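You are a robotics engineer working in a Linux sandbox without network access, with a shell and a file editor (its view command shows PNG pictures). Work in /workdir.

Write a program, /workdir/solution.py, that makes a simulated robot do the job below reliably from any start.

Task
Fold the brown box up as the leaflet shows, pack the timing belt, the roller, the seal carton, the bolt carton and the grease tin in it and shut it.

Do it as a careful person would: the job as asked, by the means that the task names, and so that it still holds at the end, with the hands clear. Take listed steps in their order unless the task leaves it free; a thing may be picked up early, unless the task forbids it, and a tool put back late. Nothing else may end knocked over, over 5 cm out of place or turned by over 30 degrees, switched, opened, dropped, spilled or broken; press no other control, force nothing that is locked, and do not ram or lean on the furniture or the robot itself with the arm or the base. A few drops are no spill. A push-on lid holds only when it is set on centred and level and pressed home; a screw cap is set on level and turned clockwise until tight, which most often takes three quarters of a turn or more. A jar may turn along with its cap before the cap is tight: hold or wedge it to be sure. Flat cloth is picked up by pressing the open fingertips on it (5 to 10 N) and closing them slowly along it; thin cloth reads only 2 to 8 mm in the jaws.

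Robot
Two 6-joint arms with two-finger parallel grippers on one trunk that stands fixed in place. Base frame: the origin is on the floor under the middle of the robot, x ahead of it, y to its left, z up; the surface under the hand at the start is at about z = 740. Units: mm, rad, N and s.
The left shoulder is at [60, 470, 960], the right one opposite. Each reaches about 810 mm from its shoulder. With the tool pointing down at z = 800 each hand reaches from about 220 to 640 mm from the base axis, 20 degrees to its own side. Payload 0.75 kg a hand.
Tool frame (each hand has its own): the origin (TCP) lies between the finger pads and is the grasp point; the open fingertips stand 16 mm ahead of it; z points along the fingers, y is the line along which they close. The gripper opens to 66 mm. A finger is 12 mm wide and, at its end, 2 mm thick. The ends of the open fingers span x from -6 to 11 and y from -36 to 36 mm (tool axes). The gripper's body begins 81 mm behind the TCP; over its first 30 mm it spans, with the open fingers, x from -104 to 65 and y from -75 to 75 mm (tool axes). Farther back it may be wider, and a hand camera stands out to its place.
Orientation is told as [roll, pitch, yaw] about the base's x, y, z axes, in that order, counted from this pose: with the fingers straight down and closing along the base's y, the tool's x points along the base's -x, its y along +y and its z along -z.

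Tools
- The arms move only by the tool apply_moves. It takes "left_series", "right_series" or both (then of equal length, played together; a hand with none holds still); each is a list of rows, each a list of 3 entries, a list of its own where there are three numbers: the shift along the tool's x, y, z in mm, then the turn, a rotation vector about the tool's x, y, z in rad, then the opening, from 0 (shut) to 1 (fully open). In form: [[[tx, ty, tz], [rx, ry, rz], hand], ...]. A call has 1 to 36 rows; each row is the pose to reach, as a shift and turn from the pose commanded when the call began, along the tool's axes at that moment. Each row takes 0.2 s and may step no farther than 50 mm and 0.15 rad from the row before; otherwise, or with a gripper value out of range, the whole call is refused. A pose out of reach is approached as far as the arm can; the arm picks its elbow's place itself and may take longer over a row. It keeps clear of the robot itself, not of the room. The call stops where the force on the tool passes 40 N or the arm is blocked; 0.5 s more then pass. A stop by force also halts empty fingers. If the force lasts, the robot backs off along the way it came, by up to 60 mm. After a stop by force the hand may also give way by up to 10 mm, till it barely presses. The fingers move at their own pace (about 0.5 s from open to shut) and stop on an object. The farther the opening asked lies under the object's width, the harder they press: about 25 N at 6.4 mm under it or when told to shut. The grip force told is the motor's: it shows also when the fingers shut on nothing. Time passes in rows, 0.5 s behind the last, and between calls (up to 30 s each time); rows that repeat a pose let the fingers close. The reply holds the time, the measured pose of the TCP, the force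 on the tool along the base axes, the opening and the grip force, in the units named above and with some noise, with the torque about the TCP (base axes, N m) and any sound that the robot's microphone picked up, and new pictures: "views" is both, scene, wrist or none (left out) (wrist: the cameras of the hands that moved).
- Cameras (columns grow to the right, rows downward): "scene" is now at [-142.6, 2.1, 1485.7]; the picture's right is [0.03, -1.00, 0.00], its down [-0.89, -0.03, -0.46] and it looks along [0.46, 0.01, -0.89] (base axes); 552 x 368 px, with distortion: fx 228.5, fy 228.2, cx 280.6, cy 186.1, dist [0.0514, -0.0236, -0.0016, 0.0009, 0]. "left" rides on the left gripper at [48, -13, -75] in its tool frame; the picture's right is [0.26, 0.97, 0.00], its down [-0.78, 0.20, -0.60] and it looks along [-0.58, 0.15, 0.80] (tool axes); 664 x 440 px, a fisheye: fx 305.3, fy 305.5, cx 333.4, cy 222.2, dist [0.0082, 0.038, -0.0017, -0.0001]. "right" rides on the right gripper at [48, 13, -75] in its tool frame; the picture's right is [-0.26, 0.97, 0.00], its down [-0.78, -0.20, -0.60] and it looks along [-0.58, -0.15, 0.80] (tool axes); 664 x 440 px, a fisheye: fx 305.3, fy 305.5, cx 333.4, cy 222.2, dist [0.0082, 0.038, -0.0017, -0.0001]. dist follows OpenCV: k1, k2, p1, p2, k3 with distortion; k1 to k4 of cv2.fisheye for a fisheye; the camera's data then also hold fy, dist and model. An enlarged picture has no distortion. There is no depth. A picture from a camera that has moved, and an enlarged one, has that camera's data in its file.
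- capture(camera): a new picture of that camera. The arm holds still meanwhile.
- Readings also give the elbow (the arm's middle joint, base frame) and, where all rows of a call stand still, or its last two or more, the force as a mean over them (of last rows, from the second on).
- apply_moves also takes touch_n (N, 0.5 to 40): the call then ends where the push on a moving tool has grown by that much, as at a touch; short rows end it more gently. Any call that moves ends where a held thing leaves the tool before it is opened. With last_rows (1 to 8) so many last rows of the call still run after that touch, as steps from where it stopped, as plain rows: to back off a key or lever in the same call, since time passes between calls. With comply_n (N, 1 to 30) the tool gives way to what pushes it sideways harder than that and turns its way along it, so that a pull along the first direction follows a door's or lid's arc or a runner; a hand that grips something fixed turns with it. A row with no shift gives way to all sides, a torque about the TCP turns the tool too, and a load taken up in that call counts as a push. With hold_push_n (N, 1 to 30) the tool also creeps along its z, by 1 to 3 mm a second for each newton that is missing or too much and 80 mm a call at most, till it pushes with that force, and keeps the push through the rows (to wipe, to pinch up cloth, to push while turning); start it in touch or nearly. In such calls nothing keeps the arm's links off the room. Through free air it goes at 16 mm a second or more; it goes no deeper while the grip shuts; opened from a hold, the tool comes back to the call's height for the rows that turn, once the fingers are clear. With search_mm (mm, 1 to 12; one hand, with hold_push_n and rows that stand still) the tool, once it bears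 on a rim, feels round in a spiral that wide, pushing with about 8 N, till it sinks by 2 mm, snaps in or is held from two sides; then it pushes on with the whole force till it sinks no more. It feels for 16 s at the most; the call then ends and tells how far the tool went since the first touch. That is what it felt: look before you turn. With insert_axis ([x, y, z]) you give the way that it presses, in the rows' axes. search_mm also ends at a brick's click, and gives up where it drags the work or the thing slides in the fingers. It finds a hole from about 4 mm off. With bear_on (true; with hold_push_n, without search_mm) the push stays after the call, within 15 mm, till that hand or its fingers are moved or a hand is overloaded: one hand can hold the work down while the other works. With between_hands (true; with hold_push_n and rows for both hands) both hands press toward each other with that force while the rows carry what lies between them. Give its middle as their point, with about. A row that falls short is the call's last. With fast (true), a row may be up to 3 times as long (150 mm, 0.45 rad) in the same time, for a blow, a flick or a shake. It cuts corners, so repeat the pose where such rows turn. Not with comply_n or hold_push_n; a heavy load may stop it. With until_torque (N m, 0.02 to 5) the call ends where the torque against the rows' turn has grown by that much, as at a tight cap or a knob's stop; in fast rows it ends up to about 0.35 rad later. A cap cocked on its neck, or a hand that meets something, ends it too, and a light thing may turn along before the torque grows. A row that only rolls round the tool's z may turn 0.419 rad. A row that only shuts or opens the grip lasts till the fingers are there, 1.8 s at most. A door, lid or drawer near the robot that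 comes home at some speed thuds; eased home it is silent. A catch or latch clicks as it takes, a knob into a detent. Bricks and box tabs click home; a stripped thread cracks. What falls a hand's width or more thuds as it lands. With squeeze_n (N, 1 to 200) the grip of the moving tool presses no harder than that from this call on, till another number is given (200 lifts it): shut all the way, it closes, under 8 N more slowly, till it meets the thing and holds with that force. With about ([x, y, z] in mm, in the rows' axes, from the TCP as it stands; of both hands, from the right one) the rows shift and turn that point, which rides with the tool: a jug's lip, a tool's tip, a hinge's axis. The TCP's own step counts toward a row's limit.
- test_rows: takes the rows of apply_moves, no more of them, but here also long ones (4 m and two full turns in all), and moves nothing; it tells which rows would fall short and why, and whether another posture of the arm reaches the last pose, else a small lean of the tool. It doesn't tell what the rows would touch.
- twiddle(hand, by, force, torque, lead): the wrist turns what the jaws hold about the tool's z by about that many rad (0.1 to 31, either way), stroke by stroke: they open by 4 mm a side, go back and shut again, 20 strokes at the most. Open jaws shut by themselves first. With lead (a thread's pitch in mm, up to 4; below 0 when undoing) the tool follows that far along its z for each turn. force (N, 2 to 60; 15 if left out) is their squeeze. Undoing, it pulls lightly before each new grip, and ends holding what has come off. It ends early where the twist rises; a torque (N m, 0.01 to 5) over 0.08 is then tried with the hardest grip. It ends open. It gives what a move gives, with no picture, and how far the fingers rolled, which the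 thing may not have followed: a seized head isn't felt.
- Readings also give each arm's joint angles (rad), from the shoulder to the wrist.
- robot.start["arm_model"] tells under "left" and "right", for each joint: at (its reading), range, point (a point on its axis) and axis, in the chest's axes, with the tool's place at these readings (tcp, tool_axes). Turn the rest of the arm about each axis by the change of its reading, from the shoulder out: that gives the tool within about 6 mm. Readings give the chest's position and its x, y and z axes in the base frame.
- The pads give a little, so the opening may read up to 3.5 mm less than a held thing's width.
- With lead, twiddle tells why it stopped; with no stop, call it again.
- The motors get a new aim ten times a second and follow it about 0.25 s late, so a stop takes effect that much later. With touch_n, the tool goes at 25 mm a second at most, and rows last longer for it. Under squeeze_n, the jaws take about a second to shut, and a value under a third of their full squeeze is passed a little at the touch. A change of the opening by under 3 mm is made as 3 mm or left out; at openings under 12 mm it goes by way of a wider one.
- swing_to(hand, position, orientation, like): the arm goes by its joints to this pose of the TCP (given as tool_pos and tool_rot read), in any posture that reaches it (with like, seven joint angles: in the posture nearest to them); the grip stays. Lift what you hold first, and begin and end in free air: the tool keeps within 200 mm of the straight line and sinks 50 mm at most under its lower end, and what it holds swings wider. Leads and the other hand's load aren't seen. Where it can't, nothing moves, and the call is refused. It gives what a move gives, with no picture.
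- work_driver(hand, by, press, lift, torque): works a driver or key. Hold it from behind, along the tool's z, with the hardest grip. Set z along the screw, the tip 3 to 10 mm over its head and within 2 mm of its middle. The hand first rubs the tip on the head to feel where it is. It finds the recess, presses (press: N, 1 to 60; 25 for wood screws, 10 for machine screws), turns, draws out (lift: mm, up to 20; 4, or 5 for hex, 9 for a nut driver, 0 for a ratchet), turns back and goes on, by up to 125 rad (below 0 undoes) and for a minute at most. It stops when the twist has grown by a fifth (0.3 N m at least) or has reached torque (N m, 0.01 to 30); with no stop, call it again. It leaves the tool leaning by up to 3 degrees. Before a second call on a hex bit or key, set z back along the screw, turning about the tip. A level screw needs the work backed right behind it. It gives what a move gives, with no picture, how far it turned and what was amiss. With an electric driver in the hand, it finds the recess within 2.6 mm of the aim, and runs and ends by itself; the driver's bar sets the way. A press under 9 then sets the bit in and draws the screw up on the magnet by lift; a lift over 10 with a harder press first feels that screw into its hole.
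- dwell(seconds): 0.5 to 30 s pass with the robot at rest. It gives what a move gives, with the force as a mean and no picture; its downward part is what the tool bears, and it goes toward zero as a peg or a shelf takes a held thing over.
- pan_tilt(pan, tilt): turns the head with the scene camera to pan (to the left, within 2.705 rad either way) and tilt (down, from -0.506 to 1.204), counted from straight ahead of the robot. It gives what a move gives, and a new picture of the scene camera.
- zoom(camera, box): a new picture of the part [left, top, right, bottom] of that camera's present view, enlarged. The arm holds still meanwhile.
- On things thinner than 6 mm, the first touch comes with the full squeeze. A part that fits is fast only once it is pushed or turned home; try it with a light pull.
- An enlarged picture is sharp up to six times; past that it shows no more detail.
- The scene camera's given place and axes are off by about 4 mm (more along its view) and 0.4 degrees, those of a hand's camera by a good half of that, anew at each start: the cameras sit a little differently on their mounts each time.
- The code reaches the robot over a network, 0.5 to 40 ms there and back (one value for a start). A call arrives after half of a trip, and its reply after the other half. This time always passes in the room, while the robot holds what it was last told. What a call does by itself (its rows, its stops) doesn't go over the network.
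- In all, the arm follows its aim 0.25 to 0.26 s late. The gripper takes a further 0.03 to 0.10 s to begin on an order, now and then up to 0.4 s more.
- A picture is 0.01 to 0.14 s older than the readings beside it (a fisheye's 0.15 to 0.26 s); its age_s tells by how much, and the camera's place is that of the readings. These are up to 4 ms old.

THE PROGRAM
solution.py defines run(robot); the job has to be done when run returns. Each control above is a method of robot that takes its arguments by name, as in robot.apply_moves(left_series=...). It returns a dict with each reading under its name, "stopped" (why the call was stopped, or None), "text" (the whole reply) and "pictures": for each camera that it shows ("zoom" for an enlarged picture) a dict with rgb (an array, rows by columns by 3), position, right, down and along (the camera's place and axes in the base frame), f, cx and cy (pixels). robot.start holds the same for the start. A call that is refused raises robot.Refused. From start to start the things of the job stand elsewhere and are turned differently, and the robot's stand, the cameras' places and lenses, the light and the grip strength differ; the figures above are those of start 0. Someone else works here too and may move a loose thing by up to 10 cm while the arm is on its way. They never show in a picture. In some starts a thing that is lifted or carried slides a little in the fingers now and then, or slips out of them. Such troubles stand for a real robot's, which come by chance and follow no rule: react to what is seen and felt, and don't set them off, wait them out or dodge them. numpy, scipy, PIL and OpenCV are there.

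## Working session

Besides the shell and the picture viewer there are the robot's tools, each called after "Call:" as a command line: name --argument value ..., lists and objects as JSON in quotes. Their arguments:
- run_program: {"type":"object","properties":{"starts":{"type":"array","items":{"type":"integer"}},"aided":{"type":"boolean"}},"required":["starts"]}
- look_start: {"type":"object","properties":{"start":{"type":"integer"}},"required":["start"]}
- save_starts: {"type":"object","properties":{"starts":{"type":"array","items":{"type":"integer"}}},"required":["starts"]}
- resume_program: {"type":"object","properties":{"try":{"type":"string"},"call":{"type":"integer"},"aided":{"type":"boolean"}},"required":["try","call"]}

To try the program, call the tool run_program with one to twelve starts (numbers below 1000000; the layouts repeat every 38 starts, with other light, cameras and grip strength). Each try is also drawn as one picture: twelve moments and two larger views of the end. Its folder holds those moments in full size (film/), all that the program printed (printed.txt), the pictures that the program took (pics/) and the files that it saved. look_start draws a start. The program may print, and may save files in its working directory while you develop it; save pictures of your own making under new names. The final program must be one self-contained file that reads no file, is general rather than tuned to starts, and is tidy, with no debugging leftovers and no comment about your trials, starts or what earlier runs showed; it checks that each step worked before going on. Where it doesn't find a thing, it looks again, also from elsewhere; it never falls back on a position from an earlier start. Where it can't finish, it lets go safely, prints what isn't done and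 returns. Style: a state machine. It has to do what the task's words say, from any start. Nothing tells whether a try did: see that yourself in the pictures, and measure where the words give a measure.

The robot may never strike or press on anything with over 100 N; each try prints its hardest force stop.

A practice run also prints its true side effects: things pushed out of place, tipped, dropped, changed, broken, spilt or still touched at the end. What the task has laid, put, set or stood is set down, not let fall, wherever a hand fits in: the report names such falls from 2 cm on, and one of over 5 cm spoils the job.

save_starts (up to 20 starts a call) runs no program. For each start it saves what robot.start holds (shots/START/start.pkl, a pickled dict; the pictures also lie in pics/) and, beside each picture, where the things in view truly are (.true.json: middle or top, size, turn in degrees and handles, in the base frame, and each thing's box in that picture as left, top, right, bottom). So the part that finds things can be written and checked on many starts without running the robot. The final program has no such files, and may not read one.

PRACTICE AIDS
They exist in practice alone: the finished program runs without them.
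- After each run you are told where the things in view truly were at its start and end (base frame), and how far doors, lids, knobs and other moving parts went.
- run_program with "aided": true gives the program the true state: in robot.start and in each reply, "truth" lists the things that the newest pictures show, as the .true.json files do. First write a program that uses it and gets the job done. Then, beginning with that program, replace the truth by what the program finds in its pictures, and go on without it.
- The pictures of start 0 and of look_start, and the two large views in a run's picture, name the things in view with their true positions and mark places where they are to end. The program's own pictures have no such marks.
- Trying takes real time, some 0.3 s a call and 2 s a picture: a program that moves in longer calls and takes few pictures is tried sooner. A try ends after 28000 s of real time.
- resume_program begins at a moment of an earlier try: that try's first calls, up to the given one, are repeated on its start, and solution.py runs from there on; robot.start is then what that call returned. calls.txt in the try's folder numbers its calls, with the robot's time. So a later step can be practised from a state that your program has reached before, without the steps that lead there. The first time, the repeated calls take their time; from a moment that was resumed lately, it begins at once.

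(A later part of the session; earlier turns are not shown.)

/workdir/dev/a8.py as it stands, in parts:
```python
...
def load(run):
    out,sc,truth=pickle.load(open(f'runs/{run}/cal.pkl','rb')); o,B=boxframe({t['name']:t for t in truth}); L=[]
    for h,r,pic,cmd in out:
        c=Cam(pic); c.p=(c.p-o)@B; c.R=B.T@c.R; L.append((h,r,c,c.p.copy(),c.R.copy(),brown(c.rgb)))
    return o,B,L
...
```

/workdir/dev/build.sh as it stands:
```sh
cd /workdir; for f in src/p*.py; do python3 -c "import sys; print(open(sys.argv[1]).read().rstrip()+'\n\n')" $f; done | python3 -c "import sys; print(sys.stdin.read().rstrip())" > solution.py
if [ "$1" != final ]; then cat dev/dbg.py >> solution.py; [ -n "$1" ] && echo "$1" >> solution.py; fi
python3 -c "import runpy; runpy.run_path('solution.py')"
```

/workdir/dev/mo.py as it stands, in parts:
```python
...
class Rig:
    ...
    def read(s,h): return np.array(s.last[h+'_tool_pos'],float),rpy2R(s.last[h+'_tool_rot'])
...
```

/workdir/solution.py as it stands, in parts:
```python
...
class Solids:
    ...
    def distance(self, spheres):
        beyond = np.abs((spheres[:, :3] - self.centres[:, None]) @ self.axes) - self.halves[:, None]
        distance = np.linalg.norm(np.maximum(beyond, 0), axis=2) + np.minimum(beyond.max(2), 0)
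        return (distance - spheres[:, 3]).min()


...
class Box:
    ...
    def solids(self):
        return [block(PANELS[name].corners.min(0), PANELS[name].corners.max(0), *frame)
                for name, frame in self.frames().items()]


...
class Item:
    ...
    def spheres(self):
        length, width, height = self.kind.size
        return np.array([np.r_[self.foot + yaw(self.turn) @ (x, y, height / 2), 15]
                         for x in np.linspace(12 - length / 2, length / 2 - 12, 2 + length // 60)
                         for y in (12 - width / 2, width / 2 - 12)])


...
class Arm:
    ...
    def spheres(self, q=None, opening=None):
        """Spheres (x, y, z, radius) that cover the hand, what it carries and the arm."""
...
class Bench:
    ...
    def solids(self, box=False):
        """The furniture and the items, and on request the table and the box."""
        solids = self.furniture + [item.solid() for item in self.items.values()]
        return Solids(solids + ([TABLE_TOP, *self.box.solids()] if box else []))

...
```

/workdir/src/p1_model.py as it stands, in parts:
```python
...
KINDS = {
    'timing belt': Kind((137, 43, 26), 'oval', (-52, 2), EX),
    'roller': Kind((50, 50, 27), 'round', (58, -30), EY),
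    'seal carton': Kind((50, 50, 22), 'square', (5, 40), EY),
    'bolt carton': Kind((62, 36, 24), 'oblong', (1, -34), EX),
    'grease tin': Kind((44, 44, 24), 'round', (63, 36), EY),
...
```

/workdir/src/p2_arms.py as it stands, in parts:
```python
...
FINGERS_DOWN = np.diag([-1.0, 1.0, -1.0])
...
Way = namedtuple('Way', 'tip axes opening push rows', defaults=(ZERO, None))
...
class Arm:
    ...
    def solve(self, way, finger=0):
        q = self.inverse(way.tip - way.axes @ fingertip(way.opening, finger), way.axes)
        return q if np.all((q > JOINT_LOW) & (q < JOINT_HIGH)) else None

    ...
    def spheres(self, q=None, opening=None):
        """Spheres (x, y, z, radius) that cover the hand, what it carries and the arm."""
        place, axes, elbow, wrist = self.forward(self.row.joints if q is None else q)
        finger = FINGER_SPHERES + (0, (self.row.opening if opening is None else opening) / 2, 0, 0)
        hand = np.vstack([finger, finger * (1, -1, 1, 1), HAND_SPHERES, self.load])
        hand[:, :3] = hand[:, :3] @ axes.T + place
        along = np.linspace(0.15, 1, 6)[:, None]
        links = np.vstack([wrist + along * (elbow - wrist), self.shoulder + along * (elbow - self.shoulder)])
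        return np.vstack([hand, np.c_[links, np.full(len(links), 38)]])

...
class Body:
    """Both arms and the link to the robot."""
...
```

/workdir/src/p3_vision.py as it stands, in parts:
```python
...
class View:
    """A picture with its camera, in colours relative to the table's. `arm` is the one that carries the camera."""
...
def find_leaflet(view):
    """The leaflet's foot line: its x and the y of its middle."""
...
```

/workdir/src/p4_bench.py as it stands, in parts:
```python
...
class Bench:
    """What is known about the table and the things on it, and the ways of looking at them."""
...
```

```bash
cd /workdir; ls shots; ls shots/3 shots/3/pics; cat dev/v1.py; python3 - <<'E'
import json,glob
f=glob.glob('/workdir/shots/3/pics/*scene*.true.json')[0]
d=json.load(open(f)); print(type(d)); 
for t in (d if isinstance(d,list) else d.get('things',d))[:4]: print(t)
import runpy,pickle,numpy as np
g=runpy.run_path('solution.py')
class R: start=pickle.load(open('shots/3/start.pkl','rb'))
b=g['Body'](R); be=g['Bench'](b)
for a in b.arms:
    s=a.spheres(); print(a.name,[round(be.solids().distance(x[None])) for x in s])
E
```

```text
0
1
10
11
12
13
14
15
16
17
18
19
2
20
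21
22
23
24
25
3
4
5
6
7
8
9
shots/3:
pics
start.pkl

shots/3/pics:
000_left.json
000_left.png
000_left.true.json
000_right.json
000_right.png
000_right.true.json
000_scene.json
000_scene.png
000_scene.true.json
import pickle,glob,time,sys
exec(''.join(open(f'/workdir/src/{f}').read()+'\n\n' for f in ('p1_model.py','p2_arms.py','p3_vision.py')))
np.set_printoptions(precision=2,suppress=True,linewidth=200)
poses=np.load('/workdir/dev/poses.npy')
class Fake:
    def __init__(s,r): s.start=r
def body_at(r): return Body(Fake(r))
def parked(r):
    b=body_at(r)
    for a in b.arms: a.row=a.row._replace(joints=a.solve(Way(np.array([270,-a.sign*560,1010.]),FINGERS_DOWN,66)))
    return b
<class 'dict'>
{'name': 'brown box', 'centre': [471.0, -46.0, 741.0], 'size': [203.0, 183.0, 3.0], 'yaw': -5.0, 'tilt': 0, 'foot_top_z': [740.0, 743.0], 'box': [292, 185, 345, 234]}
{'name': 'timing belt', 'centre': [647.0, -276.0, 753.0], 'size': [137.0, 43.0, 26.0], 'yaw': -160.0, 'tilt': 0, 'foot_top_z': [740.0, 766.0], 'box': [366, 173, 383, 193]}
{'name': 'brown box inside', 'top': [471.0, -44.0, 743.0], 'size': [176.0, 146.0], 'yaw': -5.0}
{'name': 'roller', 'centre': [495.0, -353.0, 753.0], 'size': [50.0, 50.0, 27.0], 'yaw': -121.0, 'tilt': 0, 'foot_top_z': [740.0, 767.0], 'box': [392, 204, 409, 218]}
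left [165, 189, 180, 187, 192, 165, 189, 181, 188, 192, 173, 173, 173, 173, 173, 165, 137, 111, 90, 221, 178, 197, 226, 253, 275, 244, 220, 204, -36, 11, 58, 105, 154, 204]
right [168, 192, 183, 190, 195, 168, 192, 183, 190, 194, 174, 174, 174, 174, 174, 163, 134, 107, 85, 223, 174, 191, 222, 250, 266, 238, 217, 205, -36, 12, 59, 107, 156, 205]
```

```bash
cd /workdir; python3 - <<'E'
import cv2,numpy as np
ims=[cv2.imread(f'shots/{s}/pics/000_scene.png') for s in (3,5,13,19,8,22)]
cv2.imwrite('dev/o.png',np.vstack([np.hstack(ims[:3]),np.hstack(ims[3:])]))
E
ls runs/070*; python3 - <<'E'
import json,glob
for s in range(26):
    d={}
    for f in glob.glob(f'/workdir/shots/{s}/pics/*.true.json'):
        j=json.load(open(f))
        for t in j['things']: d[t['name']]=t
    print(s,[ (n[:4],[int(v) for v in d[n]['centre'][:2]],int(d[n]['yaw'])) if n in d else None for n in ('brown box','timing belt','roller','seal carton','bolt carton','grease tin')])
print(j.keys())
E
```

```text
runs/070_start10:
calls.txt
film
film.png
pics
printed.txt
solution.py
st.pkl
sv.pkl

runs/070_start13:
calls.txt
film
film.png
pics
printed.txt
solution.py
st.pkl
sv.pkl

runs/070_start19:
calls.txt
film
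film.png
pics
printed.txt
solution.py
st.pkl
sv.pkl

runs/070_start23:
calls.txt
film
film.png
pics
printed.txt
solution.py
st.pkl
sv.pkl

runs/070_start25:
calls.txt
film
film.png
pics
printed.txt
solution.py
st.pkl
sv.pkl

runs/070_start5:
calls.txt
film
film.png
pics
printed.txt
solution.py
st.pkl
sv.pkl
0 [('brow', [386, -140], -10), ('timi', [377, -413], -6), ('roll', [679, -340], 98), ('seal', [429, 380], -71), ('bolt', [488, 258], 88), ('grea', [315, 238], 60)]
1 [('brow', [422, -105], -4), ('timi', [437, -501], -66), ('roll', [279, -335], -10), ('seal', [477, 392], 101), ('bolt', [693, 340], -98), ('grea', [298, 277], 91)]
2 [('brow', [449, -161], 22), ('timi', [586, -441], 124), ('roll', [352, -389], 175), ('seal', [553, 197], -159), ('bolt', [350, 249], -121), ('grea', [645, 351], 112)]
3 [('brow', [471, -46], -5), ('timi', [647, -276], -160), ('roll', [495, -353], -121), ('seal', [696, 361], 65), ('bolt', [570, 406], -100), ('grea', [358, 323], 149)]
4 [('brow', [346, -86], -12), ('timi', [657, -327], -144), ('roll', [399, -413], -76), ('seal', [380, 447], 168), ('bolt', [367, 325], 3), ('grea', [564, 351], -109)]
5 [('brow', [308, -122], 1), ('timi', [408, -385], -127), ('roll', [512, -302], -93), ('seal', [299, 355], -32), ('bolt', [604, 267], -135), ('grea', [457, 260], -174)]
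6 [('brow', [462, -27], 11), ('timi', [616, -286], 109), ('roll', [327, -289], 152), ('seal', [423, 463], -150), ('bolt', [667, 389], -57), ('grea', [524, 447], 101)]
7 [('brow', [349, -81], 11), ('timi', [383, -401], 156), ('roll', [521, -365], -140), ('seal', [497, 331], 178), ('bolt', [639, 281], -27), ('grea', [379, 334], 161)]
8 [('brow', [440, -31], 21), ('timi', [650, -291], 123), ('roll', [338, -337], 136), ('seal', [572, 373], -51), ('bolt', [411, 435], -66), ('grea', [702, 471], 134)]
9 [('brow', [424, -45], 24), ('timi', [679, -362], 136), ('roll', [486, -381], 6), ('seal', [325, 376], -63), ('bolt', [467, 343], -101), ('grea', [560, 255], -109)]
10 [('brow', [361, -129], -1), ('timi', [648, -448], -67), ('roll', [395, -496], -18), ('seal', [543, 185], -55), ('bolt', [401, 295], -42), ('grea', [700, 180], 137)]
11 [('brow', [477, -79], 27), ('timi', [700, -286], 37), ('roll', [428, -304], 153), ('seal', [526, 370], -70), ('bolt', [550, 467], -25), ('grea', [599, 281], 30)]
12 [('brow', [454, 13], -14), ('timi', [588, -365], 180), ('roll', [377, -352], -171), ('seal', [323, 458], 128), ('bolt', [749, 354], -71), ('grea', [671, 402], 168)]
13 [('brow', [442, -35], 11), ('timi', [571, -476], 46), ('roll', [442, -368], -108), ('seal', [327, 390], -64), ('bolt', [462, 466], 13), ('grea', [612, 274], -44)]
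14 [('brow', [396, -116], -1), ('timi', [501, -496], 5), ('roll', [660, -323], -17), ('seal', [349, 329], 73), ('bolt', [726, 268], 86), ('grea', [540, 298], -76)]
15 [('brow', [411, -88], -11), ('timi', [704, -333], 121), ('roll', [508, -453], 67), ('seal', [339, 365], 151), ('bolt', [516, 348], 82), ('grea', [727, 370], -102)]
16 [('brow', [501, -34], 10), ('timi', [623, -364], 139), ('roll', [378, -267], 112), ('seal', [372, 463], 147), ('bolt', [488, 397], 177), ('grea', [567, 499], 174)]
17 [('brow', [475, -14], 8), ('timi', [567, -311], 85), ('roll', [438, -391], -54), ('seal', [588, 481], -112), ('bolt', [431, 410], 42), ('grea', [657, 404], 23)]
18 [('brow', [348, -158], 7), ('timi', [462, -467], 128), ('roll', [298, -490], 42), ('seal', [575, 200], -99), ('bolt', [366, 359], 98), ('grea', [480, 279], 152)]
19 [('brow', [328, -68], 25), ('timi', [494, -430], -20), ('roll', [358, -466], -18), ('seal', [400, 382], 116), ('bolt', [617, 185], -31), ('grea', [496, 230], 154)]
20 [('brow', [301, -110], -14), ('timi', [615, -427], 69), ('roll', [379, -412], -108), ('seal', [325, 339], 176), ('bolt', [471, 265], -140), ('grea', [699, 256], -107)]
21 [('brow', [429, -123], 25), ('timi', [637, -443], 146), ('roll', [296, -400], -13), ('seal', [421, 302], 39), ('bolt', [514, 274], -144), ('grea', [715, 287], -15)]
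22 [('brow', [482, -4], -12), ('timi', [644, -331], 160), ('roll', [364, -315], -45), ('seal', [511, 508], -134), ('bolt', [445, 362], -119), ('grea', [611, 397], -66)]
23 [('brow', [440, 3], 4), ('timi', [516, -339], 76), ('roll', [605, -318], 121), ('seal', [320, 528], 10), ('bolt', [766, 384], 44), ('grea', [666, 448], 56)]
24 [('brow', [309, -85], -23), ('timi', [425, -370], 26), ('roll', [393, -485], -64), ('seal', [313, 342], 4), ('bolt', [484, 385], 175), ('grea', [623, 253], -175)]
25 [('brow', [374, -213], -7), ('timi', [560, -484], -148), ('roll', [357, -438], -145), ('seal', [600, 130], -18), ('bolt', [432, 269], 15), ('grea', [294, 265], -24)]
dict_keys(['time_s', 'things'])
```

View /workdir/dev/o.png

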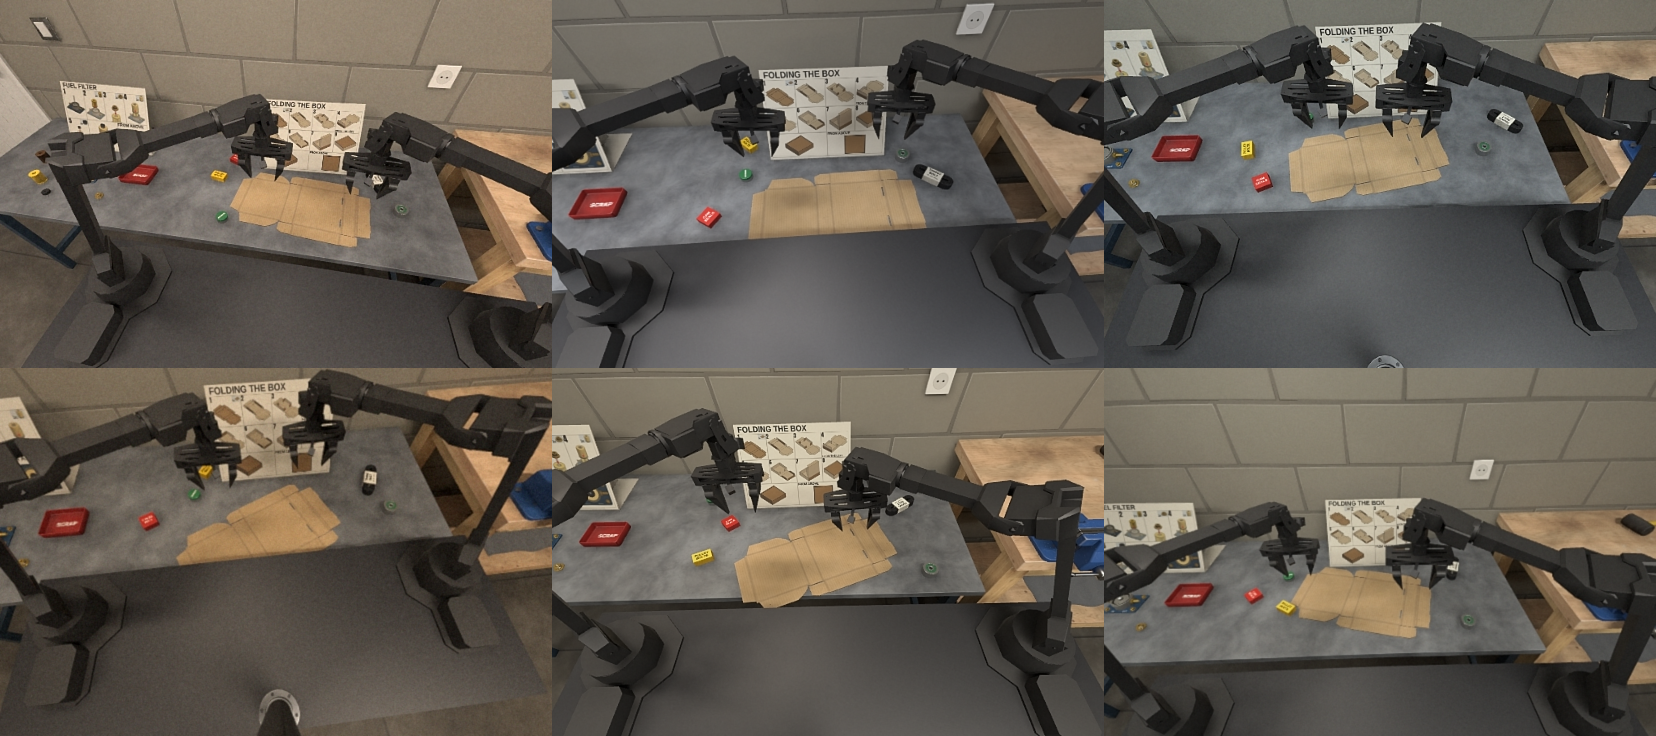

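```bash
cd /workdir; python3 - <<'E'
import re
p='src/p2_arms.py'; s=open(p).read()
s=s.replace("""        along = np.linspace(0.15, 1, 6)[:, None]
        links = np.vstack([wrist + along * (elbow - wrist), self.shoulder + along * (elbow - self.shoulder)])
""","""        links = np.vstack([np.linspace(wrist, elbow, 7)[1:], np.linspace(elbow, self.shoulder, 7)[1:4]])
""")
open(p,'w').write(s)
E
cat dev/b2.py; sh dev/build.sh "STOP_AT='fold the near back ear in'"
```

```text
exec(open('/workdir/dev/v1.py').read())
for f in sorted(glob.glob('runs/070*/sv.pkl')):
    st=int(f.split('start')[1].split('/')[0]); o,t0,t1=pickle.load(open(f,'rb')); T={t['name']:t for t in t0}
    b=parked(pickle.load(open(f'shots/{st}/start.pkl','rb'))); t=time.time()
    V=[View(p,np.zeros(6),b.arms) for p in o]
    box=search_box(V[0],Box(400,-80,0)); p0=box.place; box,q=fit_box([V[2]],box,(),PANELS)
    print(st,'box',p0-poses[st],box.place-poses[st],q,'leaf',find_leaflet(V[0]),find_leaflet(V[2]),time.time()-t)
    for n in KINDS:
        print('   ',n,end=' ')
        for v in V:
            it=find_item(v,n,(220,-620),(820,620))
            print(None if it is None else np.r_[it.foot[:2]-T[n]['centre'][:2],(np.degrees(it.turn)-T[n]['yaw']+45)%90-45].round(),end=' ')
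        print()
    print(time.time()-t)
```

```bash
cd /workdir; cat > dev/v2.py <<'E'
import pickle,glob,time,sys,json
exec(''.join(open(f).read()+'\n\n' for f in sorted(glob.glob('/workdir/src/p*.py'))))
np.set_printoptions(precision=1,suppress=True,linewidth=200)
poses=np.load('/workdir/dev/poses.npy')
class Refused(Exception): pass
class Fake:
    Refused=Refused
    def __init__(s,r): s.start=r
def start_of(st): return pickle.load(open(f'/workdir/shots/{st}/start.pkl','rb'))
def truth_of(st):
    d={}
    for f in glob.glob(f'/workdir/shots/{st}/pics/*.true.json'):
        for t in json.load(open(f))['things']: d[t['name']]=t
    return d
def parked(r):
    b=Body(Fake(r))
    for a in b.arms: a.row=a.row._replace(joints=a.solve(Way(np.array([270,-a.sign*560,1010.]),FINGERS_DOWN,66)))
    return b
E
cat > dev/c1.py <<'E'
exec(open('/workdir/dev/v2.py').read())
for st in range(26):
    r=start_of(st); b=Body(Fake(r)); be=Bench(b); T=truth_of(st)
    v=View(r['pictures']['scene'],np.zeros(6),b.arms)
    try: l=find_leaflet(v)
    except Exception as e: l=None
    others={n:[int(x) for x in t.get('centre',t.get('top'))] for n,t in T.items() if not n.startswith('brown') and n not in KINDS}
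    print(st,l,poses[st]*(1,1,57.3),others)
E
python3 dev/c1.py
```

```text
0 [636. -41.] [ 386.4 -140.1  -10. ] {}
1 [620. -63.] [ 422.1 -105.4   -4.3] {}
2 None [ 449.5 -161.3   21.9] {}
3 [670.  -9.] [470.8 -45.6  -4.8] {}
4 [634.  79.] [345.7 -86.2 -11.5] {}
5 [530. -32.] [ 307.7 -122.     0.9] {}
6 None [461.9 -26.9  10.8] {}
7 [572.  72.] [348.6 -81.   10.9] {}
8 [664. 136.] [440.  -30.7  20.7] {}
9 [662.  59.] [424. -45.  24.] {}
10 [ 576. -123.] [ 360.8 -128.7   -1.3] {'scrap tray': [425, 610, 753]}
11 [656.  43.] [477.3 -79.3  27. ] {}
12 [682.  95.] [453.8  12.5 -13.8] {}
13 None [442.3 -35.2  11.3] {}
14 [630. -28.] [ 395.6 -115.6   -1.4] {}
15 [668. -15.] [411.3 -87.8 -11.4] {}
16 [678. 161.] [501.  -34.   10.1] {}
17 [688. 139.] [475.1 -13.6   8.4] {}
18 [530.   7.] [ 348.  -157.6    7.4] {}
19 [580. -46.] [328.  -68.2  25.1] {}
20 [576. -22.] [ 301.  -110.3  -14.3] {}
21 [616.   9.] [ 428.6 -123.    24.8] {}
22 [680. 119.] [482.1  -4.  -12. ] {}
23 [678. 158.] [440.2   2.7   4. ] {}
24 [572. -57.] [309.2 -84.8 -22.9] {}
25 [ 632. -213.] [ 374.1 -212.9   -6.6] {}
```

Call:
run_program --starts '[3,5,13,19]' --aided true

```text
start 3: the program ran to its end; ended at 587 s after 338 calls; force stops 0; side effects: none; picture: runs/072_start3/film.png
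truly, at the start (base frame, mm): brown box middle [471.0, -46.0, 741.0], turned -5.0 degrees; timing belt middle [647.0, -276.0, 753.0], turned -160.0 degrees; brown box inside top [471.0, -44.0, 743.0], turned -5.0 degrees; roller middle [495.0, -353.0, 753.0], turned -121.0 degrees; seal carton middle [696.0, 361.0, 751.0], turned 65.0 degrees; bolt carton middle [570.0, 406.0, 752.0], turned -100.0 degrees; grease tin middle [358.0, 323.0, 752.0], turned 149.0 degrees; brown box left front ear middle [336.0, -152.0, 741.0], turned to -0.0 degrees (shut 90.0, open 0.0); brown box left side middle [346.0, -35.0, 741.0], turned to 0.0 degrees (shut 90.0, open 0.0); brown box left back ear middle [355.0, 80.0, 741.0], turned to 0.0 degrees (shut 90.0, open 0.0); brown box left lid wing middle [375.0, 193.0, 741.0], turned to 0.0 degrees (shut 90.0, open 0.0); brown box front wall middle [461.0, -161.0, 741.0], turned to -0.0 degrees (shut 90.0, open 0.0); brown box wall top middle [459.0, -188.0, 741.0], turned to -0.0 degrees (shut 90.0, open 0.0); brown box inner wall middle [456.0, -215.0, 741.0], turned to 0.0 degrees (shut 90.0, open 0.0); brown box back wall middle [480.0, 70.0, 741.0], turned to -0.0 degrees (shut 90.0, open 0.0); brown box lid middle [490.0, 180.0, 741.0], turned to 0.0 degrees (shut 90.0, open 0.0)
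truly, at the end (base frame, mm): brown box middle [392.0, -65.0, 741.0], turned 2.0 degrees; timing belt middle [647.0, -276.0, 753.0], turned -160.0 degrees; brown box inside top [392.0, -63.0, 743.0], turned 2.0 degrees; roller middle [437.0, -461.0, 753.0], turned -120.0 degrees; seal carton middle [696.0, 361.0, 751.0], turned 65.0 degrees; bolt carton middle [570.0, 406.0, 752.0], turned -100.0 degrees; grease tin middle [380.0, 388.0, 752.0], turned 149.0 degrees; brown box back wall middle [389.0, 51.0, 742.0], turned to 0.1 degrees (shut 90.0, open 0.0); brown box left side middle [290.0, -68.0, 766.0], turned to 89.5 degrees (shut 90.0, open 0.0); brown box right side middle [493.0, -62.0, 766.0], turned to 91.2 degrees (shut 90.0, open 0.0); brown box left back ear middle [271.0, 42.0, 765.0], turned to -36.3 degrees (shut 90.0, open 0.0); brown box right back ear middle [508.0, 47.0, 766.0], turned to -41.2 degrees (shut 90.0, open 0.0); brown box lid middle [386.0, 161.0, 742.0], turned to -0.1 degrees (shut 90.0, open 0.0); brown box front wall middle [395.0, -180.0, 742.0], turned to 0.1 degrees (shut 90.0, open 0.0); brown box left lid wing middle [270.0, 161.0, 742.0], turned to 0.3 degrees (shut 90.0, open 0.0); brown box right lid wing middle [501.0, 168.0, 742.0], turned to 0.2 degrees (shut 90.0, open 0.0)
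truly, parts that move: brown box left front ear turns from 90 (shut) to 0 (open) degrees: -0 at the start, -74.6 to 0.2 on the way, -36.2 at the end; brown box left side turns from 90 (shut) to 0 (open) degrees: 0 at the start, 0 to 160.2 on the way, 89.5 at the end; brown box left back ear turns from 90 (shut) to 0 (open) degrees: 0 at the start, -74.6 to 0.2 on the way, -36.3 at the end; brown box left lid wing turns from 90 (shut) to 0 (open) degrees: 0 at the start, 0 to 0.3 on the way, 0.3 at the end; brown box front wall turns from 90 (shut) to 0 (open) degrees: -0 at the start, -0 to 0.3 on the way, 0.1 at the end; brown box wall top turns from 90 (shut) to 0 (open) degrees: -0 at the start, -0.1 to -0 on the way, -0.1 at the end; brown box inner wall turns from 90 (shut) to 0 (open) degrees: 0 at the start, 0 to 0 on the way, -0 at the end; brown box back wall turns from 90 (shut) to 0 (open) degrees: -0 at the start, -0 to 0.4 on the way, 0.1 at the end

start 5: the program ran to its end; ended at 560 s after 353 calls; force stops 0; side effects: none; picture: runs/072_start5/film.png
truly, at the start (base frame, mm): brown box middle [308.0, -122.0, 741.0], turned 1.0 degrees; timing belt middle [408.0, -385.0, 753.0], turned -127.0 degrees; brown box inside top [308.0, -120.0, 743.0], turned 1.0 degrees; roller middle [512.0, -302.0, 753.0], turned -93.0 degrees; seal carton middle [299.0, 355.0, 751.0], turned -32.0 degrees; bolt carton middle [604.0, 267.0, 752.0], turned -135.0 degrees; grease tin middle [457.0, 260.0, 752.0], turned -174.0 degrees; brown box front wall middle [309.0, -238.0, 741.0], turned to -0.0 degrees (shut 90.0, open 0.0); brown box lid middle [304.0, 104.0, 741.0], turned to 0.0 degrees (shut 90.0, open 0.0); brown box right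 front ear middle [435.0, -238.0, 741.0], turned to -0.0 degrees (shut 90.0, open 0.0); brown box lid flap middle [303.0, 210.0, 741.0], turned to 0.0 degrees (shut 90.0, open 0.0); brown box wall top middle [310.0, -265.0, 741.0], turned to -0.0 degrees (shut 90.0, open 0.0); brown box right side middle [433.0, -120.0, 741.0], turned to 0.0 degrees (shut 90.0, open 0.0); brown box inner wall middle [310.0, -292.0, 741.0], turned to 0.0 degrees (shut 90.0, open 0.0); brown box right lid wing middle [420.0, 109.0, 741.0], turned to 0.0 degrees (shut 90.0, open 0.0); brown box left lid wing middle [188.0, 106.0, 741.0], turned to 0.0 degrees (shut 90.0, open 0.0)
truly, at the end (base frame, mm): brown box middle [393.0, -66.0, 741.0], turned 0.0 degrees; timing belt middle [405.0, -464.0, 753.0], turned 179.0 degrees; brown box inside top [393.0, -64.0, 743.0], turned 0.0 degrees; roller middle [542.0, -426.0, 753.0], turned -93.0 degrees; seal carton middle [368.0, 409.0, 751.0], turned -91.0 degrees; bolt carton middle [547.0, 369.0, 752.0], turned -91.0 degrees; grease tin middle [469.0, 389.0, 752.0], turned -174.0 degrees; brown box back wall middle [393.0, 50.0, 742.0], turned to 0.1 degrees (shut 90.0, open 0.0); brown box left side middle [292.0, -66.0, 766.0], turned to 89.6 degrees (shut 90.0, open 0.0); brown box right side middle [494.0, -66.0, 766.0], turned to 91.6 degrees (shut 90.0, open 0.0); brown box left back ear middle [276.0, 44.0, 765.0], turned to -36.1 degrees (shut 90.0, open 0.0); brown box right back ear middle [511.0, 44.0, 766.0], turned to -39.0 degrees (shut 90.0, open 0.0); brown box lid middle [393.0, 161.0, 742.0], turned to -0.1 degrees (shut 90.0, open 0.0); brown box front wall middle [393.0, -181.0, 742.0], turned to 0.1 degrees (shut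 90.0, open 0.0); brown box left lid wing middle [277.0, 164.0, 742.0], turned to 0.2 degrees (shut 90.0, open 0.0); brown box right lid wing middle [509.0, 164.0, 742.0], turned to 0.2 degrees (shut 90.0, open 0.0)
truly, parts that move: brown box front wall turns from 90 (shut) to 0 (open) degrees: -0 at the start, -0 to 0.2 on the way, 0.1 at the end; brown box lid turns from 90 (shut) to 0 (open) degrees: 0 at the start, -0.3 to 0 on the way, -0.1 at the end; brown box right front ear turns from 90 (shut) to 0 (open) degrees: -0 at the start, -78.9 to -0 on the way, -34.3 at the end; brown box lid flap turns from 90 (shut) to 0 (open) degrees: 0 at the start, 0 to 0.2 on the way, 0.2 at the end; brown box wall top turns from 90 (shut) to 0 (open) degrees: -0 at the start, -0 to -0 on the way, -0 at the end; brown box right side turns from 90 (shut) to 0 (open) degrees: 0 at the start, 0 to 161.1 on the way, 91.6 at the end; brown box inner wall turns from 90 (shut) to 0 (open) degrees: 0 at the start, 0 to 0 on the way, -0 at the end; brown box right lid wing turns from 90 (shut) to 0 (open) degrees: 0 at the start, 0 to 0.2 on the way, 0.2 at the end

start 13: the program ran to its end; ended at 494 s after 251 calls; force stops 3, the hardest at 47 N; side effects: none; picture: runs/072_start13/film.png
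truly, at the start (base frame, mm): brown box middle [442.0, -35.0, 741.0], turned 11.0 degrees; timing belt middle [571.0, -476.0, 753.0], turned 46.0 degrees; brown box inside top [442.0, -34.0, 743.0], turned 11.0 degrees; roller middle [442.0, -368.0, 753.0], turned -108.0 degrees; seal carton middle [327.0, 390.0, 751.0], turned -64.0 degrees; bolt carton middle [462.0, 466.0, 752.0], turned 13.0 degrees; grease tin middle [612.0, 274.0, 752.0], turned -44.0 degrees; brown box left lid wing middle [284.0, 167.0, 741.0], turned to 0.0 degrees (shut 90.0, open 0.0); brown box lid middle [398.0, 187.0, 741.0], turned to 0.0 degrees (shut 90.0, open 0.0); brown box left back ear middle [296.0, 53.0, 741.0], turned to 0.0 degrees (shut 90.0, open 0.0); brown box back wall middle [419.0, 78.0, 741.0], turned to -0.0 degrees (shut 90.0, open 0.0); brown box left side middle [319.0, -60.0, 741.0], turned to 0.0 degrees (shut 90.0, open 0.0); brown box lid flap middle [377.0, 291.0, 741.0], turned to 0.0 degrees (shut 90.0, open 0.0); brown box left front ear middle [342.0, -175.0, 741.0], turned to -0.0 degrees (shut 90.0, open 0.0); brown box right lid wing middle [511.0, 212.0, 741.0], turned to 0.0 degrees (shut 90.0, open 0.0); brown box right back ear middle [543.0, 102.0, 741.0], turned to 0.0 degrees (shut 90.0, open 0.0)
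truly, at the end (base frame, mm): brown box middle [393.0, -71.0, 741.0], turned 2.0 degrees; timing belt middle [571.0, -476.0, 753.0], turned 46.0 degrees; brown box inside top [393.0, -69.0, 743.0], turned 2.0 degrees; roller middle [409.0, -465.0, 753.0], turned -108.0 degrees; seal carton middle [327.0, 390.0, 751.0], turned -64.0 degrees; bolt carton middle [462.0, 466.0, 752.0], turned 13.0 degrees; grease tin middle [612.0, 274.0, 752.0], turned -44.0 degrees; brown box back wall middle [389.0, 45.0, 742.0], turned to 0.3 degrees (shut 90.0, open 0.0); brown box left side middle [291.0, -74.0, 766.0], turned to 89.4 degrees (shut 90.0, open 0.0); brown box right side middle [494.0, -68.0, 766.0], turned to 91.6 degrees (shut 90.0, open 0.0); brown box left back ear middle [272.0, 36.0, 765.0], turned to -34.9 degrees (shut 90.0, open 0.0); brown box right back ear middle [508.0, 41.0, 766.0], turned to -41.0 degrees (shut 90.0, open 0.0); brown box lid middle [386.0, 155.0, 742.0], turned to -0.3 degrees (shut 90.0, open 0.0); brown box front wall middle [397.0, -187.0, 742.0], turned to 0.2 degrees (shut 90.0, open 0.0); brown box left lid wing middle [270.0, 155.0, 742.0], turned to 0.2 degrees (shut 90.0, open 0.0); brown box left front ear middle [278.0, -187.0, 765.0], turned to -34.8 degrees (shut 90.0, open 0.0)
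truly, parts that move: brown box left lid wing turns from 90 (shut) to 0 (open) degrees: 0 at the start, 0 to 0.2 on the way, 0.2 at the end; brown box lid turns from 90 (shut) to 0 (open) degrees: 0 at the start, -0.7 to 0 on the way, -0.3 at the end; brown box left back ear turns from 90 (shut) to 0 (open) degrees: 0 at the start, -70.5 to 0.2 on the way, -34.9 at the end; brown box back wall turns from 90 (shut) to 0 (open) degrees: -0 at the start, -0 to 0.6 on the way, 0.3 at the end; brown box left side turns from 90 (shut) to 0 (open) degrees: 0 at the start, 0 to 159 on the way, 89.4 at the end; brown box lid flap turns from 90 (shut) to 0 (open) degrees: 0 at the start, 0 to 0.1 on the way, 0.1 at the end; brown box left front ear turns from 90 (shut) to 0 (open) degrees: -0 at the start, -70.5 to 0.2 on the way, -34.8 at the end; brown box right lid wing turns from 90 (shut) to 0 (open) degrees: 0 at the start, 0 to 0.5 on the way, 0.4 at the end

start 19: the program ran to its end; ended at 413 s after 226 calls; force stops 0; side effects: none; picture: runs/072_start19/film.png
truly, at the start (base frame, mm): brown box middle [328.0, -68.0, 741.0], turned 25.0 degrees; timing belt middle [494.0, -430.0, 753.0], turned -20.0 degrees; brown box inside top [327.0, -67.0, 743.0], turned 25.0 degrees; roller middle [358.0, -466.0, 753.0], turned -18.0 degrees; seal carton middle [400.0, 382.0, 751.0], turned 116.0 degrees; bolt carton middle [617.0, 185.0, 752.0], turned -31.0 degrees; grease tin middle [496.0, 230.0, 752.0], turned 154.0 degrees; brown box front wall middle [377.0, -173.0, 741.0], turned to -0.0 degrees (shut 90.0, open 0.0); brown box right back ear middle [393.0, 89.0, 741.0], turned to 0.0 degrees (shut 90.0, open 0.0); brown box wall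 top middle [388.0, -198.0, 741.0], turned to -0.0 degrees (shut 90.0, open 0.0); brown box inner wall middle [400.0, -222.0, 741.0], turned to -0.0 degrees (shut 90.0, open 0.0); brown box right lid wing middle [336.0, 189.0, 741.0], turned to 0.0 degrees (shut 90.0, open 0.0); brown box back wall middle [279.0, 37.0, 741.0], turned to -0.0 degrees (shut 90.0, open 0.0); brown box lid middle [232.0, 137.0, 741.0], turned to -0.0 degrees (shut 90.0, open 0.0); brown box right front ear middle [491.0, -122.0, 741.0], turned to -0.0 degrees (shut 90.0, open 0.0); brown box left front ear middle [264.0, -228.0, 741.0], turned to -0.0 degrees (shut 90.0, open 0.0)
truly, at the end (base frame, mm): brown box middle [397.0, -66.0, 741.0], turned 3.0 degrees; timing belt middle [496.0, -464.0, 753.0], turned 179.0 degrees; brown box inside top [396.0, -65.0, 743.0], turned 3.0 degrees; roller middle [358.0, -466.0, 753.0], turned -18.0 degrees; seal carton middle [400.0, 382.0, 751.0], turned 116.0 degrees; bolt carton middle [617.0, 185.0, 752.0], turned -31.0 degrees; grease tin middle [502.0, 385.0, 752.0], turned 155.0 degrees; brown box back wall middle [390.0, 49.0, 742.0], turned to 0.1 degrees (shut 90.0, open 0.0); brown box left side middle [295.0, -72.0, 766.0], turned to 90.0 degrees (shut 90.0, open 0.0); brown box right side middle [498.0, -61.0, 766.0], turned to 90.9 degrees (shut 90.0, open 0.0); brown box left back ear middle [273.0, 36.0, 765.0], turned to -37.1 degrees (shut 90.0, open 0.0); brown box right back ear middle [509.0, 49.0, 766.0], turned to -39.9 degrees (shut 90.0, open 0.0); brown box lid middle [384.0, 160.0, 742.0], turned to -0.2 degrees (shut 90.0, open 0.0); brown box front wall middle [403.0, -182.0, 742.0], turned to 0.0 degrees (shut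 90.0, open 0.0); brown box left front ear middle [284.0, -184.0, 766.0], turned to -37.1 degrees (shut 90.0, open 0.0); brown box left lid wing middle [268.0, 156.0, 742.0], turned to 0.4 degrees (shut 90.0, open 0.0)
truly, parts that move: brown box front wall turns from 90 (shut) to 0 (open) degrees: -0 at the start, -0 to 0.5 on the way, 0 at the end; brown box right back ear turns from 90 (shut) to 0 (open) degrees: 0 at the start, -78 to 0.4 on the way, -39.9 at the end; brown box wall top turns from 90 (shut) to 0 (open) degrees: -0 at the start, -0 to -0 on the way, -0 at the end; brown box inner wall turns from 90 (shut) to 0 (open) degrees: -0 at the start, -0 to -0 on the way, -0 at the end; brown box right lid wing turns from 90 (shut) to 0 (open) degrees: 0 at the start, 0 to 0.5 on the way, 0.4 at the end; brown box back wall turns from 90 (shut) to 0 (open) degrees: -0 at the start, -0 to 0.3 on the way, 0.1 at the end; brown box lid turns from 90 (shut) to 0 (open) degrees: -0 at the start, -0.3 to -0 on the way, -0.2 at the end; brown box right front ear turns from 90 (shut) to 0 (open) degrees: -0 at the start, -78.1 to 0.9 on the way, -39.9 at the end
```

```bash
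cd /workdir; for d in runs/072_start13 runs/072_start5; do echo $d; grep -v '^ *$' $d/printed.txt | cut -c1-260; done
```

```text
runs/072_start13
== survey the table @call 1 t=1
  map_table[7] (array([632.,  -4.]), [np.float64(-686.0)], [np.float64(644.0)], {'timi': [583.0, -469.0], 'roll': [452.0, -362.0], 'seal': [328.0, 392.0], 'bolt': [463.0, 470.0], 'grea': [613.0, 280.0]}, {})
== calibrate the arms @call 8 t=13
  look0[9] s q=0.99 at [449.4 -30.6  12. ] err [7.2 4.4 0.7]
  look1[52] s q=0.99 at [449.4 -30.6  12. ] err [7.2 4.4 0.7]
  map_table[56] (array([630.,  -3.]), [np.float64(-686.0)], [np.float64(652.0)], {'timi': [579.0, -469.0], 'roll': [449.0, -362.0], 'seal': [326.0, 395.0], 'bolt': [462.0, 473.0], 'grea': [613.0, 282.0]}, {'scene': array([-4.4, -2.6,  2.5]), 'left': array([-3.
== raise the far side @call 57 t=103
  look2[58] s q=0.99 at [446.7 -29.8  11.9] err [4.5 5.2 0.6]
  spot s roller [ 448.7 -362.2  740. ] [ 6.7  5.8 18. ]
  plan[59] ('roller', np.float64(0.95), 'right', (90, 0), array([ 420., -460.,  740.]))
  spot r roller [ 449.6 -362.4  740. ] [ 7.6  5.6 18. ]
  look3[87] s q=0.99 at [446.7 -29.8  11.9] err [4.5 5.2 0.6]
   NOTE[93] stopped in row 5 (left hand): the force on the tool passed its limit at 40 N (the readings are from after the stop); the commanded pose is now the measured one drag:1131 prepare:1693 side:1707
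Failed to raise the far side: a move was stopped: stopped in row 5 (left hand): the force on the tool passed its limit at 40 N (the readings are from after the stop); the commanded pose is now the measured one.
== raise the far side @call 98 t=163
  look4[99] s q=0.99 at [441.3 -33.6  11.1] err [4.7 5.4 0.8]
  drag[107] [386. -60.   0.]
  look5[110] s q=0.99 at [401.  -58.7   4. ] err [4.6 4.9 0.7]
  drag[117] [386. -60.   0.]
  look6[120] s q=0.99 at [393.7 -59.7   2.1] err [4.9 4.7 0.8]
  look7[126] r q=0.99 at [394.  -59.9   2.1] err [5.  4.7 0.8] fs=-0/0 ffe=0/0 fbe=0/0
   NOTE[131] stopped in row 11 (right hand): the held thing left the tool; the commanded pose is now the measured one pinch:1179 raise_flap:1236 side:1709
  look8[138] r q=0.99 at [393.7 -60.6   1.8] err [4.9 4.6 0.6] fs=16/18 ffe=0/0 fbe=1/0
  look9[148] r q=0.99 at [392.7 -61.3   1.5] err [5.1 4.9 0.6] fs=32/33 ffe=-1/0 fbe=1/0
  look10[166] r q=0.99 at [392.7 -61.6   1.4] err [5.3 4.8 0.5] fs=94/92 ffe=-36/-41 fbe=0/-41
== raise the near side @call 169 t=313
  look11[171] s q=0.98 at [392.4 -61.4   1.4] err [5.  5.  0.5] fbe=-0/-41
  look12[177] r q=0.99 at [393.2 -62.3   1.4] err [5.  5.1 0.7] fbe=-0/-41 ns=-2/0 nfe=-0/0 nbe=1/0
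  look13[187] r q=0.99 at [393.6 -62.9   1.4] err [5.2 4.7 0.5] fbe=-0/-41 ns=2/4 nfe=-0/0 nbe=1/0
   NOTE[194] stopped in row 11 (left hand): the force on the tool passed its limit at 46 N (the readings are from after the stop); the commanded pose is now the measured one pinch:1182 raise_flap:1236 side:1709
Failed to raise the near side: a move was stopped: stopped in row 11 (left hand): the force on the tool passed its limit at 46 N (the readings are from after the stop); the commanded pose is now the measured one.
== raise the near side @call 199 t=384
  look14[200] s q=0.97 at [395.2 -64.4   2.4] err [4.8 4.4 0.7] fbe=-0/-41 ns=2/20
  look15[206] r q=0.99 at [395.8 -64.7   2.4] err [5.  4.7 0.4] fbe=-0/-41 ns=19/20 nfe=-0/-0 nbe=-1/-0
   NOTE[209] stopped in row 6 (right hand): the force on the tool passed its limit at 47 N (the readings are from after the stop); the commanded pose is now the measured one pinch:1168 raise_flap:1236 side:1709
Failed to raise the near side: a move was stopped: stopped in row 6 (right hand): the force on the tool passed its limit at 47 N (the readings are from after the stop); the commanded pose is now the measured one.
== raise the near side @call 214 t=426
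  look16[215] s q=0.98 at [396.2 -64.7   2.3] err [4.8 4.7 0.5] fbe=-0/-41
  look17[221] r q=0.99 at [396.8 -65.3   2.3] err [5.2 4.9 0.7] fbe=-0/-41 ns=19/20 nfe=-1/-0 nbe=-1/-0
  look18[231] r q=0.99 at [397.9 -65.6   2.3] err [5.5 4.8 0.8] fbe=-0/-41 ns=32/34 nfe=-1/-0 nbe=-2/-0
  look19[249] r q=0.99 at [397.5 -66.4   2.3] err [4.5 4.8 0.5] fbe=-0/-41 ns=92/89 nfe=-36/-35 nbe=-37/-35
Not done: fold the near back ear in, fold the near front ear in, fold the far back ear in, fold the far front ear in, bend the inner wall, lock the front wall, raise the far wing, raise the near wing, raise the flap, pack the timing belt, pack the roller, pack
final fs=92 fbe=-41 ns=89 nfe=-35 nbe=-35
runs/072_start5
== survey the table @call 1 t=1
  map_table[7] (array([528., -31.]), [np.float64(-694.0)], [np.float64(644.0)], {'timi': [403.0, -387.0], 'roll': [505.0, -303.0], 'seal': [293.0, 353.0], 'bolt': [598.0, 266.0], 'grea': [450.0, 258.0]}, {})
== calibrate the arms @call 8 t=11
  look0[9] s q=1.00 at [ 301.7 -124.2    1.1] err [-5.9 -2.2  0. ]
  look1[52] s q=1.00 at [ 301.7 -124.2    1.1] err [-5.9 -2.2  0. ]
  map_table[56] (array([528., -25.]), [np.float64(-686.0)], [np.float64(648.0)], {'timi': [404.0, -382.0], 'roll': [507.0, -297.0], 'seal': [293.0, 358.0], 'bolt': [598.0, 271.0], 'grea': [451.0, 263.0]}, {'scene': array([ 0.5,  1.4, -0.5]), 'left': array([-3.
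== raise the far side @call 57 t=105
  look2[58] s q=1.00 at [ 303.3 -119.4    1.2] err [-4.3  2.6  0.2]
  spot s timing belt [ 403.9 -382.   740. ] [-4.1  3.  -0.1]
  plan[59] ('timing belt', np.float64(0.95), 'right', (90, 0), array([ 400., -460.,  740.]))
  spot r timing belt [ 568.4 -164.4  740. ] [160.4 220.6  -5. ]
Failed to raise the far side: the timing belt has been moved.
== raise the far side @call 64 t=115
  look3[65] s q=1.00 at [ 303.3 -119.4    1.2] err [-4.3  2.6  0.2]
  spot s timing belt [ 403.9 -381.8  740. ] [-4.1  3.2 -0.1]
  plan[66] ('timing belt', np.float64(0.95), 'right', (90, 0), array([ 400., -460.,  740.]))
  spot r timing belt [ 403.7 -384.3  740. ] [-4.3  0.7  1. ]
  look4[90] s q=1.00 at [ 303.3 -119.4    1.2] err [-4.3  2.6  0.2]
  spot s roller [ 507.4 -297.4  740. ] [-4.6  4.6  3. ]
  plan[91] ('roller', np.float64(0.94), 'right', (90, 0), array([ 500., -380.,  740.]))
  spot r roller [ 508.6 -297.4  740. ] [-3.4  4.6  3. ]
  look5[117] s q=1.00 at [ 303.3 -119.4    1.2] err [-4.3  2.6  0.2]
  spot s seal carton [291.9 357.7 740. ] [-7.1  2.7 -0.3]
  plan[118] ('seal carton', np.float64(0.99), 'left', (90, 0), array([360., 410., 740.]))
  spot l seal carton [290.4 356.6 740. ] [-8.6  1.6  0.3]
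  look6[140] s q=1.00 at [ 303.3 -119.3    1.2] err [-4.3  2.7  0.2]
  spot s grease tin [450.1 263.3 740. ] [-6.9  3.3 -6. ]
  plan[141] ('grease tin', np.float64(0.95), 'left', (90, 0), array([460., 390., 740.]))
  spot l grease tin [449.4 262.6 740. ] [-7.6  2.6 -6. ]
  look7[164] s q=1.00 at [ 303.3 -119.3    1.2] err [-4.3  2.7  0.2]
  drag[173] [358. -60.   0.]
  look8[176] s q=1.00 at [359.3 -62.7  -0.4] err [ 6.5 14.9 -7.2]
  look9[182] r q=1.00 at [360.4 -63.3  -0.3] err [-4.   2.9  0.2] fs=0/0 ffe=0/0 fbe=1/0
  look10[192] r q=0.99 at [360.1 -64.2  -0.6] err [-4.1  3.2  0.2] fs=23/23 ffe=0/0 fbe=0/0
  look11[202] r q=0.99 at [359.9 -64.3  -0.6] err [-4.5  3.1  0.3] fs=38/37 ffe=-1/0 fbe=0/0
  look12[220] r q=1.00 at [360.1 -64.8  -0.7] err [-4.3  3.   0.3] fs=93/92 ffe=-28/-41 fbe=0/-41
== raise the near side @call 223 t=347
  look13[225] s q=0.98 at [360.6 -65.7  -0.4] err [-4.2  3.1  0.3] ffe=-28/-41 fbe=-0/-41
  spot s roller [ 496.9 -380.9  740. ] [-4.1  4.1  3. ]
  plan[226] ('roller', np.float64(0.89), 'right', (90, 0), array([ 540., -420.,  740.]))
  spot r roller [ 498.3 -380.9  740. ] [-2.7  4.1  3. ]
  look14[249] s q=0.98 at [360.6 -65.7  -0.4] err [-4.2  3.1  0.3] ffe=-29/-41 fbe=-0/-41
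  drag[257] [384. -60.   0.]
  look15[260] s q=0.98 at [387.2 -59.8   0.1] err [-3.4  3.6  0.4] fbe=-0/-41
  spot s bolt carton [597.2 270.7 740. ] [-6.8  3.7 -1.9]
  plan[261] ('bolt carton', np.float64(0.51), 'left', (270, 0), array([540., 370., 740.]))
  spot l bolt carton [597.8 269.  740. ] [-6.2  2.  -0.4]
Failed to raise the near side: the fingers came down on the bolt carton.
== raise the near side @call 272 t=435
  look16[273] s q=0.98 at [387.3 -60.    0.1] err [-3.3  3.4  0.4] fbe=-0/-41
  spot s bolt carton [596.8 270.8 740. ] [-7.2  3.8 -1.3]
  plan[274] ('bolt carton', np.float64(0.52), 'left', (270, 0), array([540., 370., 740.]))
  spot l bolt carton [597.6 269.  740. ] [-6.4  2.  -0.4]
Failed to raise the near side: the fingers came down on the bolt carton.
== raise the near side @call 285 t=456
  look17[286] s q=0.98 at [387.3 -60.    0.1] err [-3.3  3.4  0.3] fbe=-0/-41
  spot s bolt carton [596.8 270.8 740. ] [-7.2  3.8 -1.3]
  plan[287] ('bolt carton', np.float64(0.52), 'left', (270, 0), array([540., 370., 740.]))
  spot l bolt carton [597.5 269.  740. ] [-6.5  2.   0.7]
  look18[316] s q=0.98 at [387.3 -60.    0.1] err [-3.3  3.4  0.3] fbe=-0/-41
  look19[322] r q=0.99 at [387.7 -60.6   0. ] err [-3.7  3.2  0.3] fbe=-0/-41 ns=1/0 nfe=-1/0 nbe=0/0
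  look20[332] r q=0.99 at [387.9 -61.6  -0. ] err [-3.7  2.8  0.2] fbe=-0/-40 ns=25/24 nfe=0/0 nbe=-1/0
  look21[351] r q=0.99 at [389.1 -62.    0.3] err [-3.7  3.   0.3] fbe=-0/-40 ns=90/90 nfe=-36/-36 nbe=-36/-36
Not done: fold the near back ear in, fold the near front ear in, fold the far back ear in, fold the far front ear in, bend the inner wall, lock the front wall, raise the far wing, raise the near wing, raise the flap, pack the timing belt, pack the roller, pack
final fs=92 fbe=-39 ns=90 nbe=-36
```

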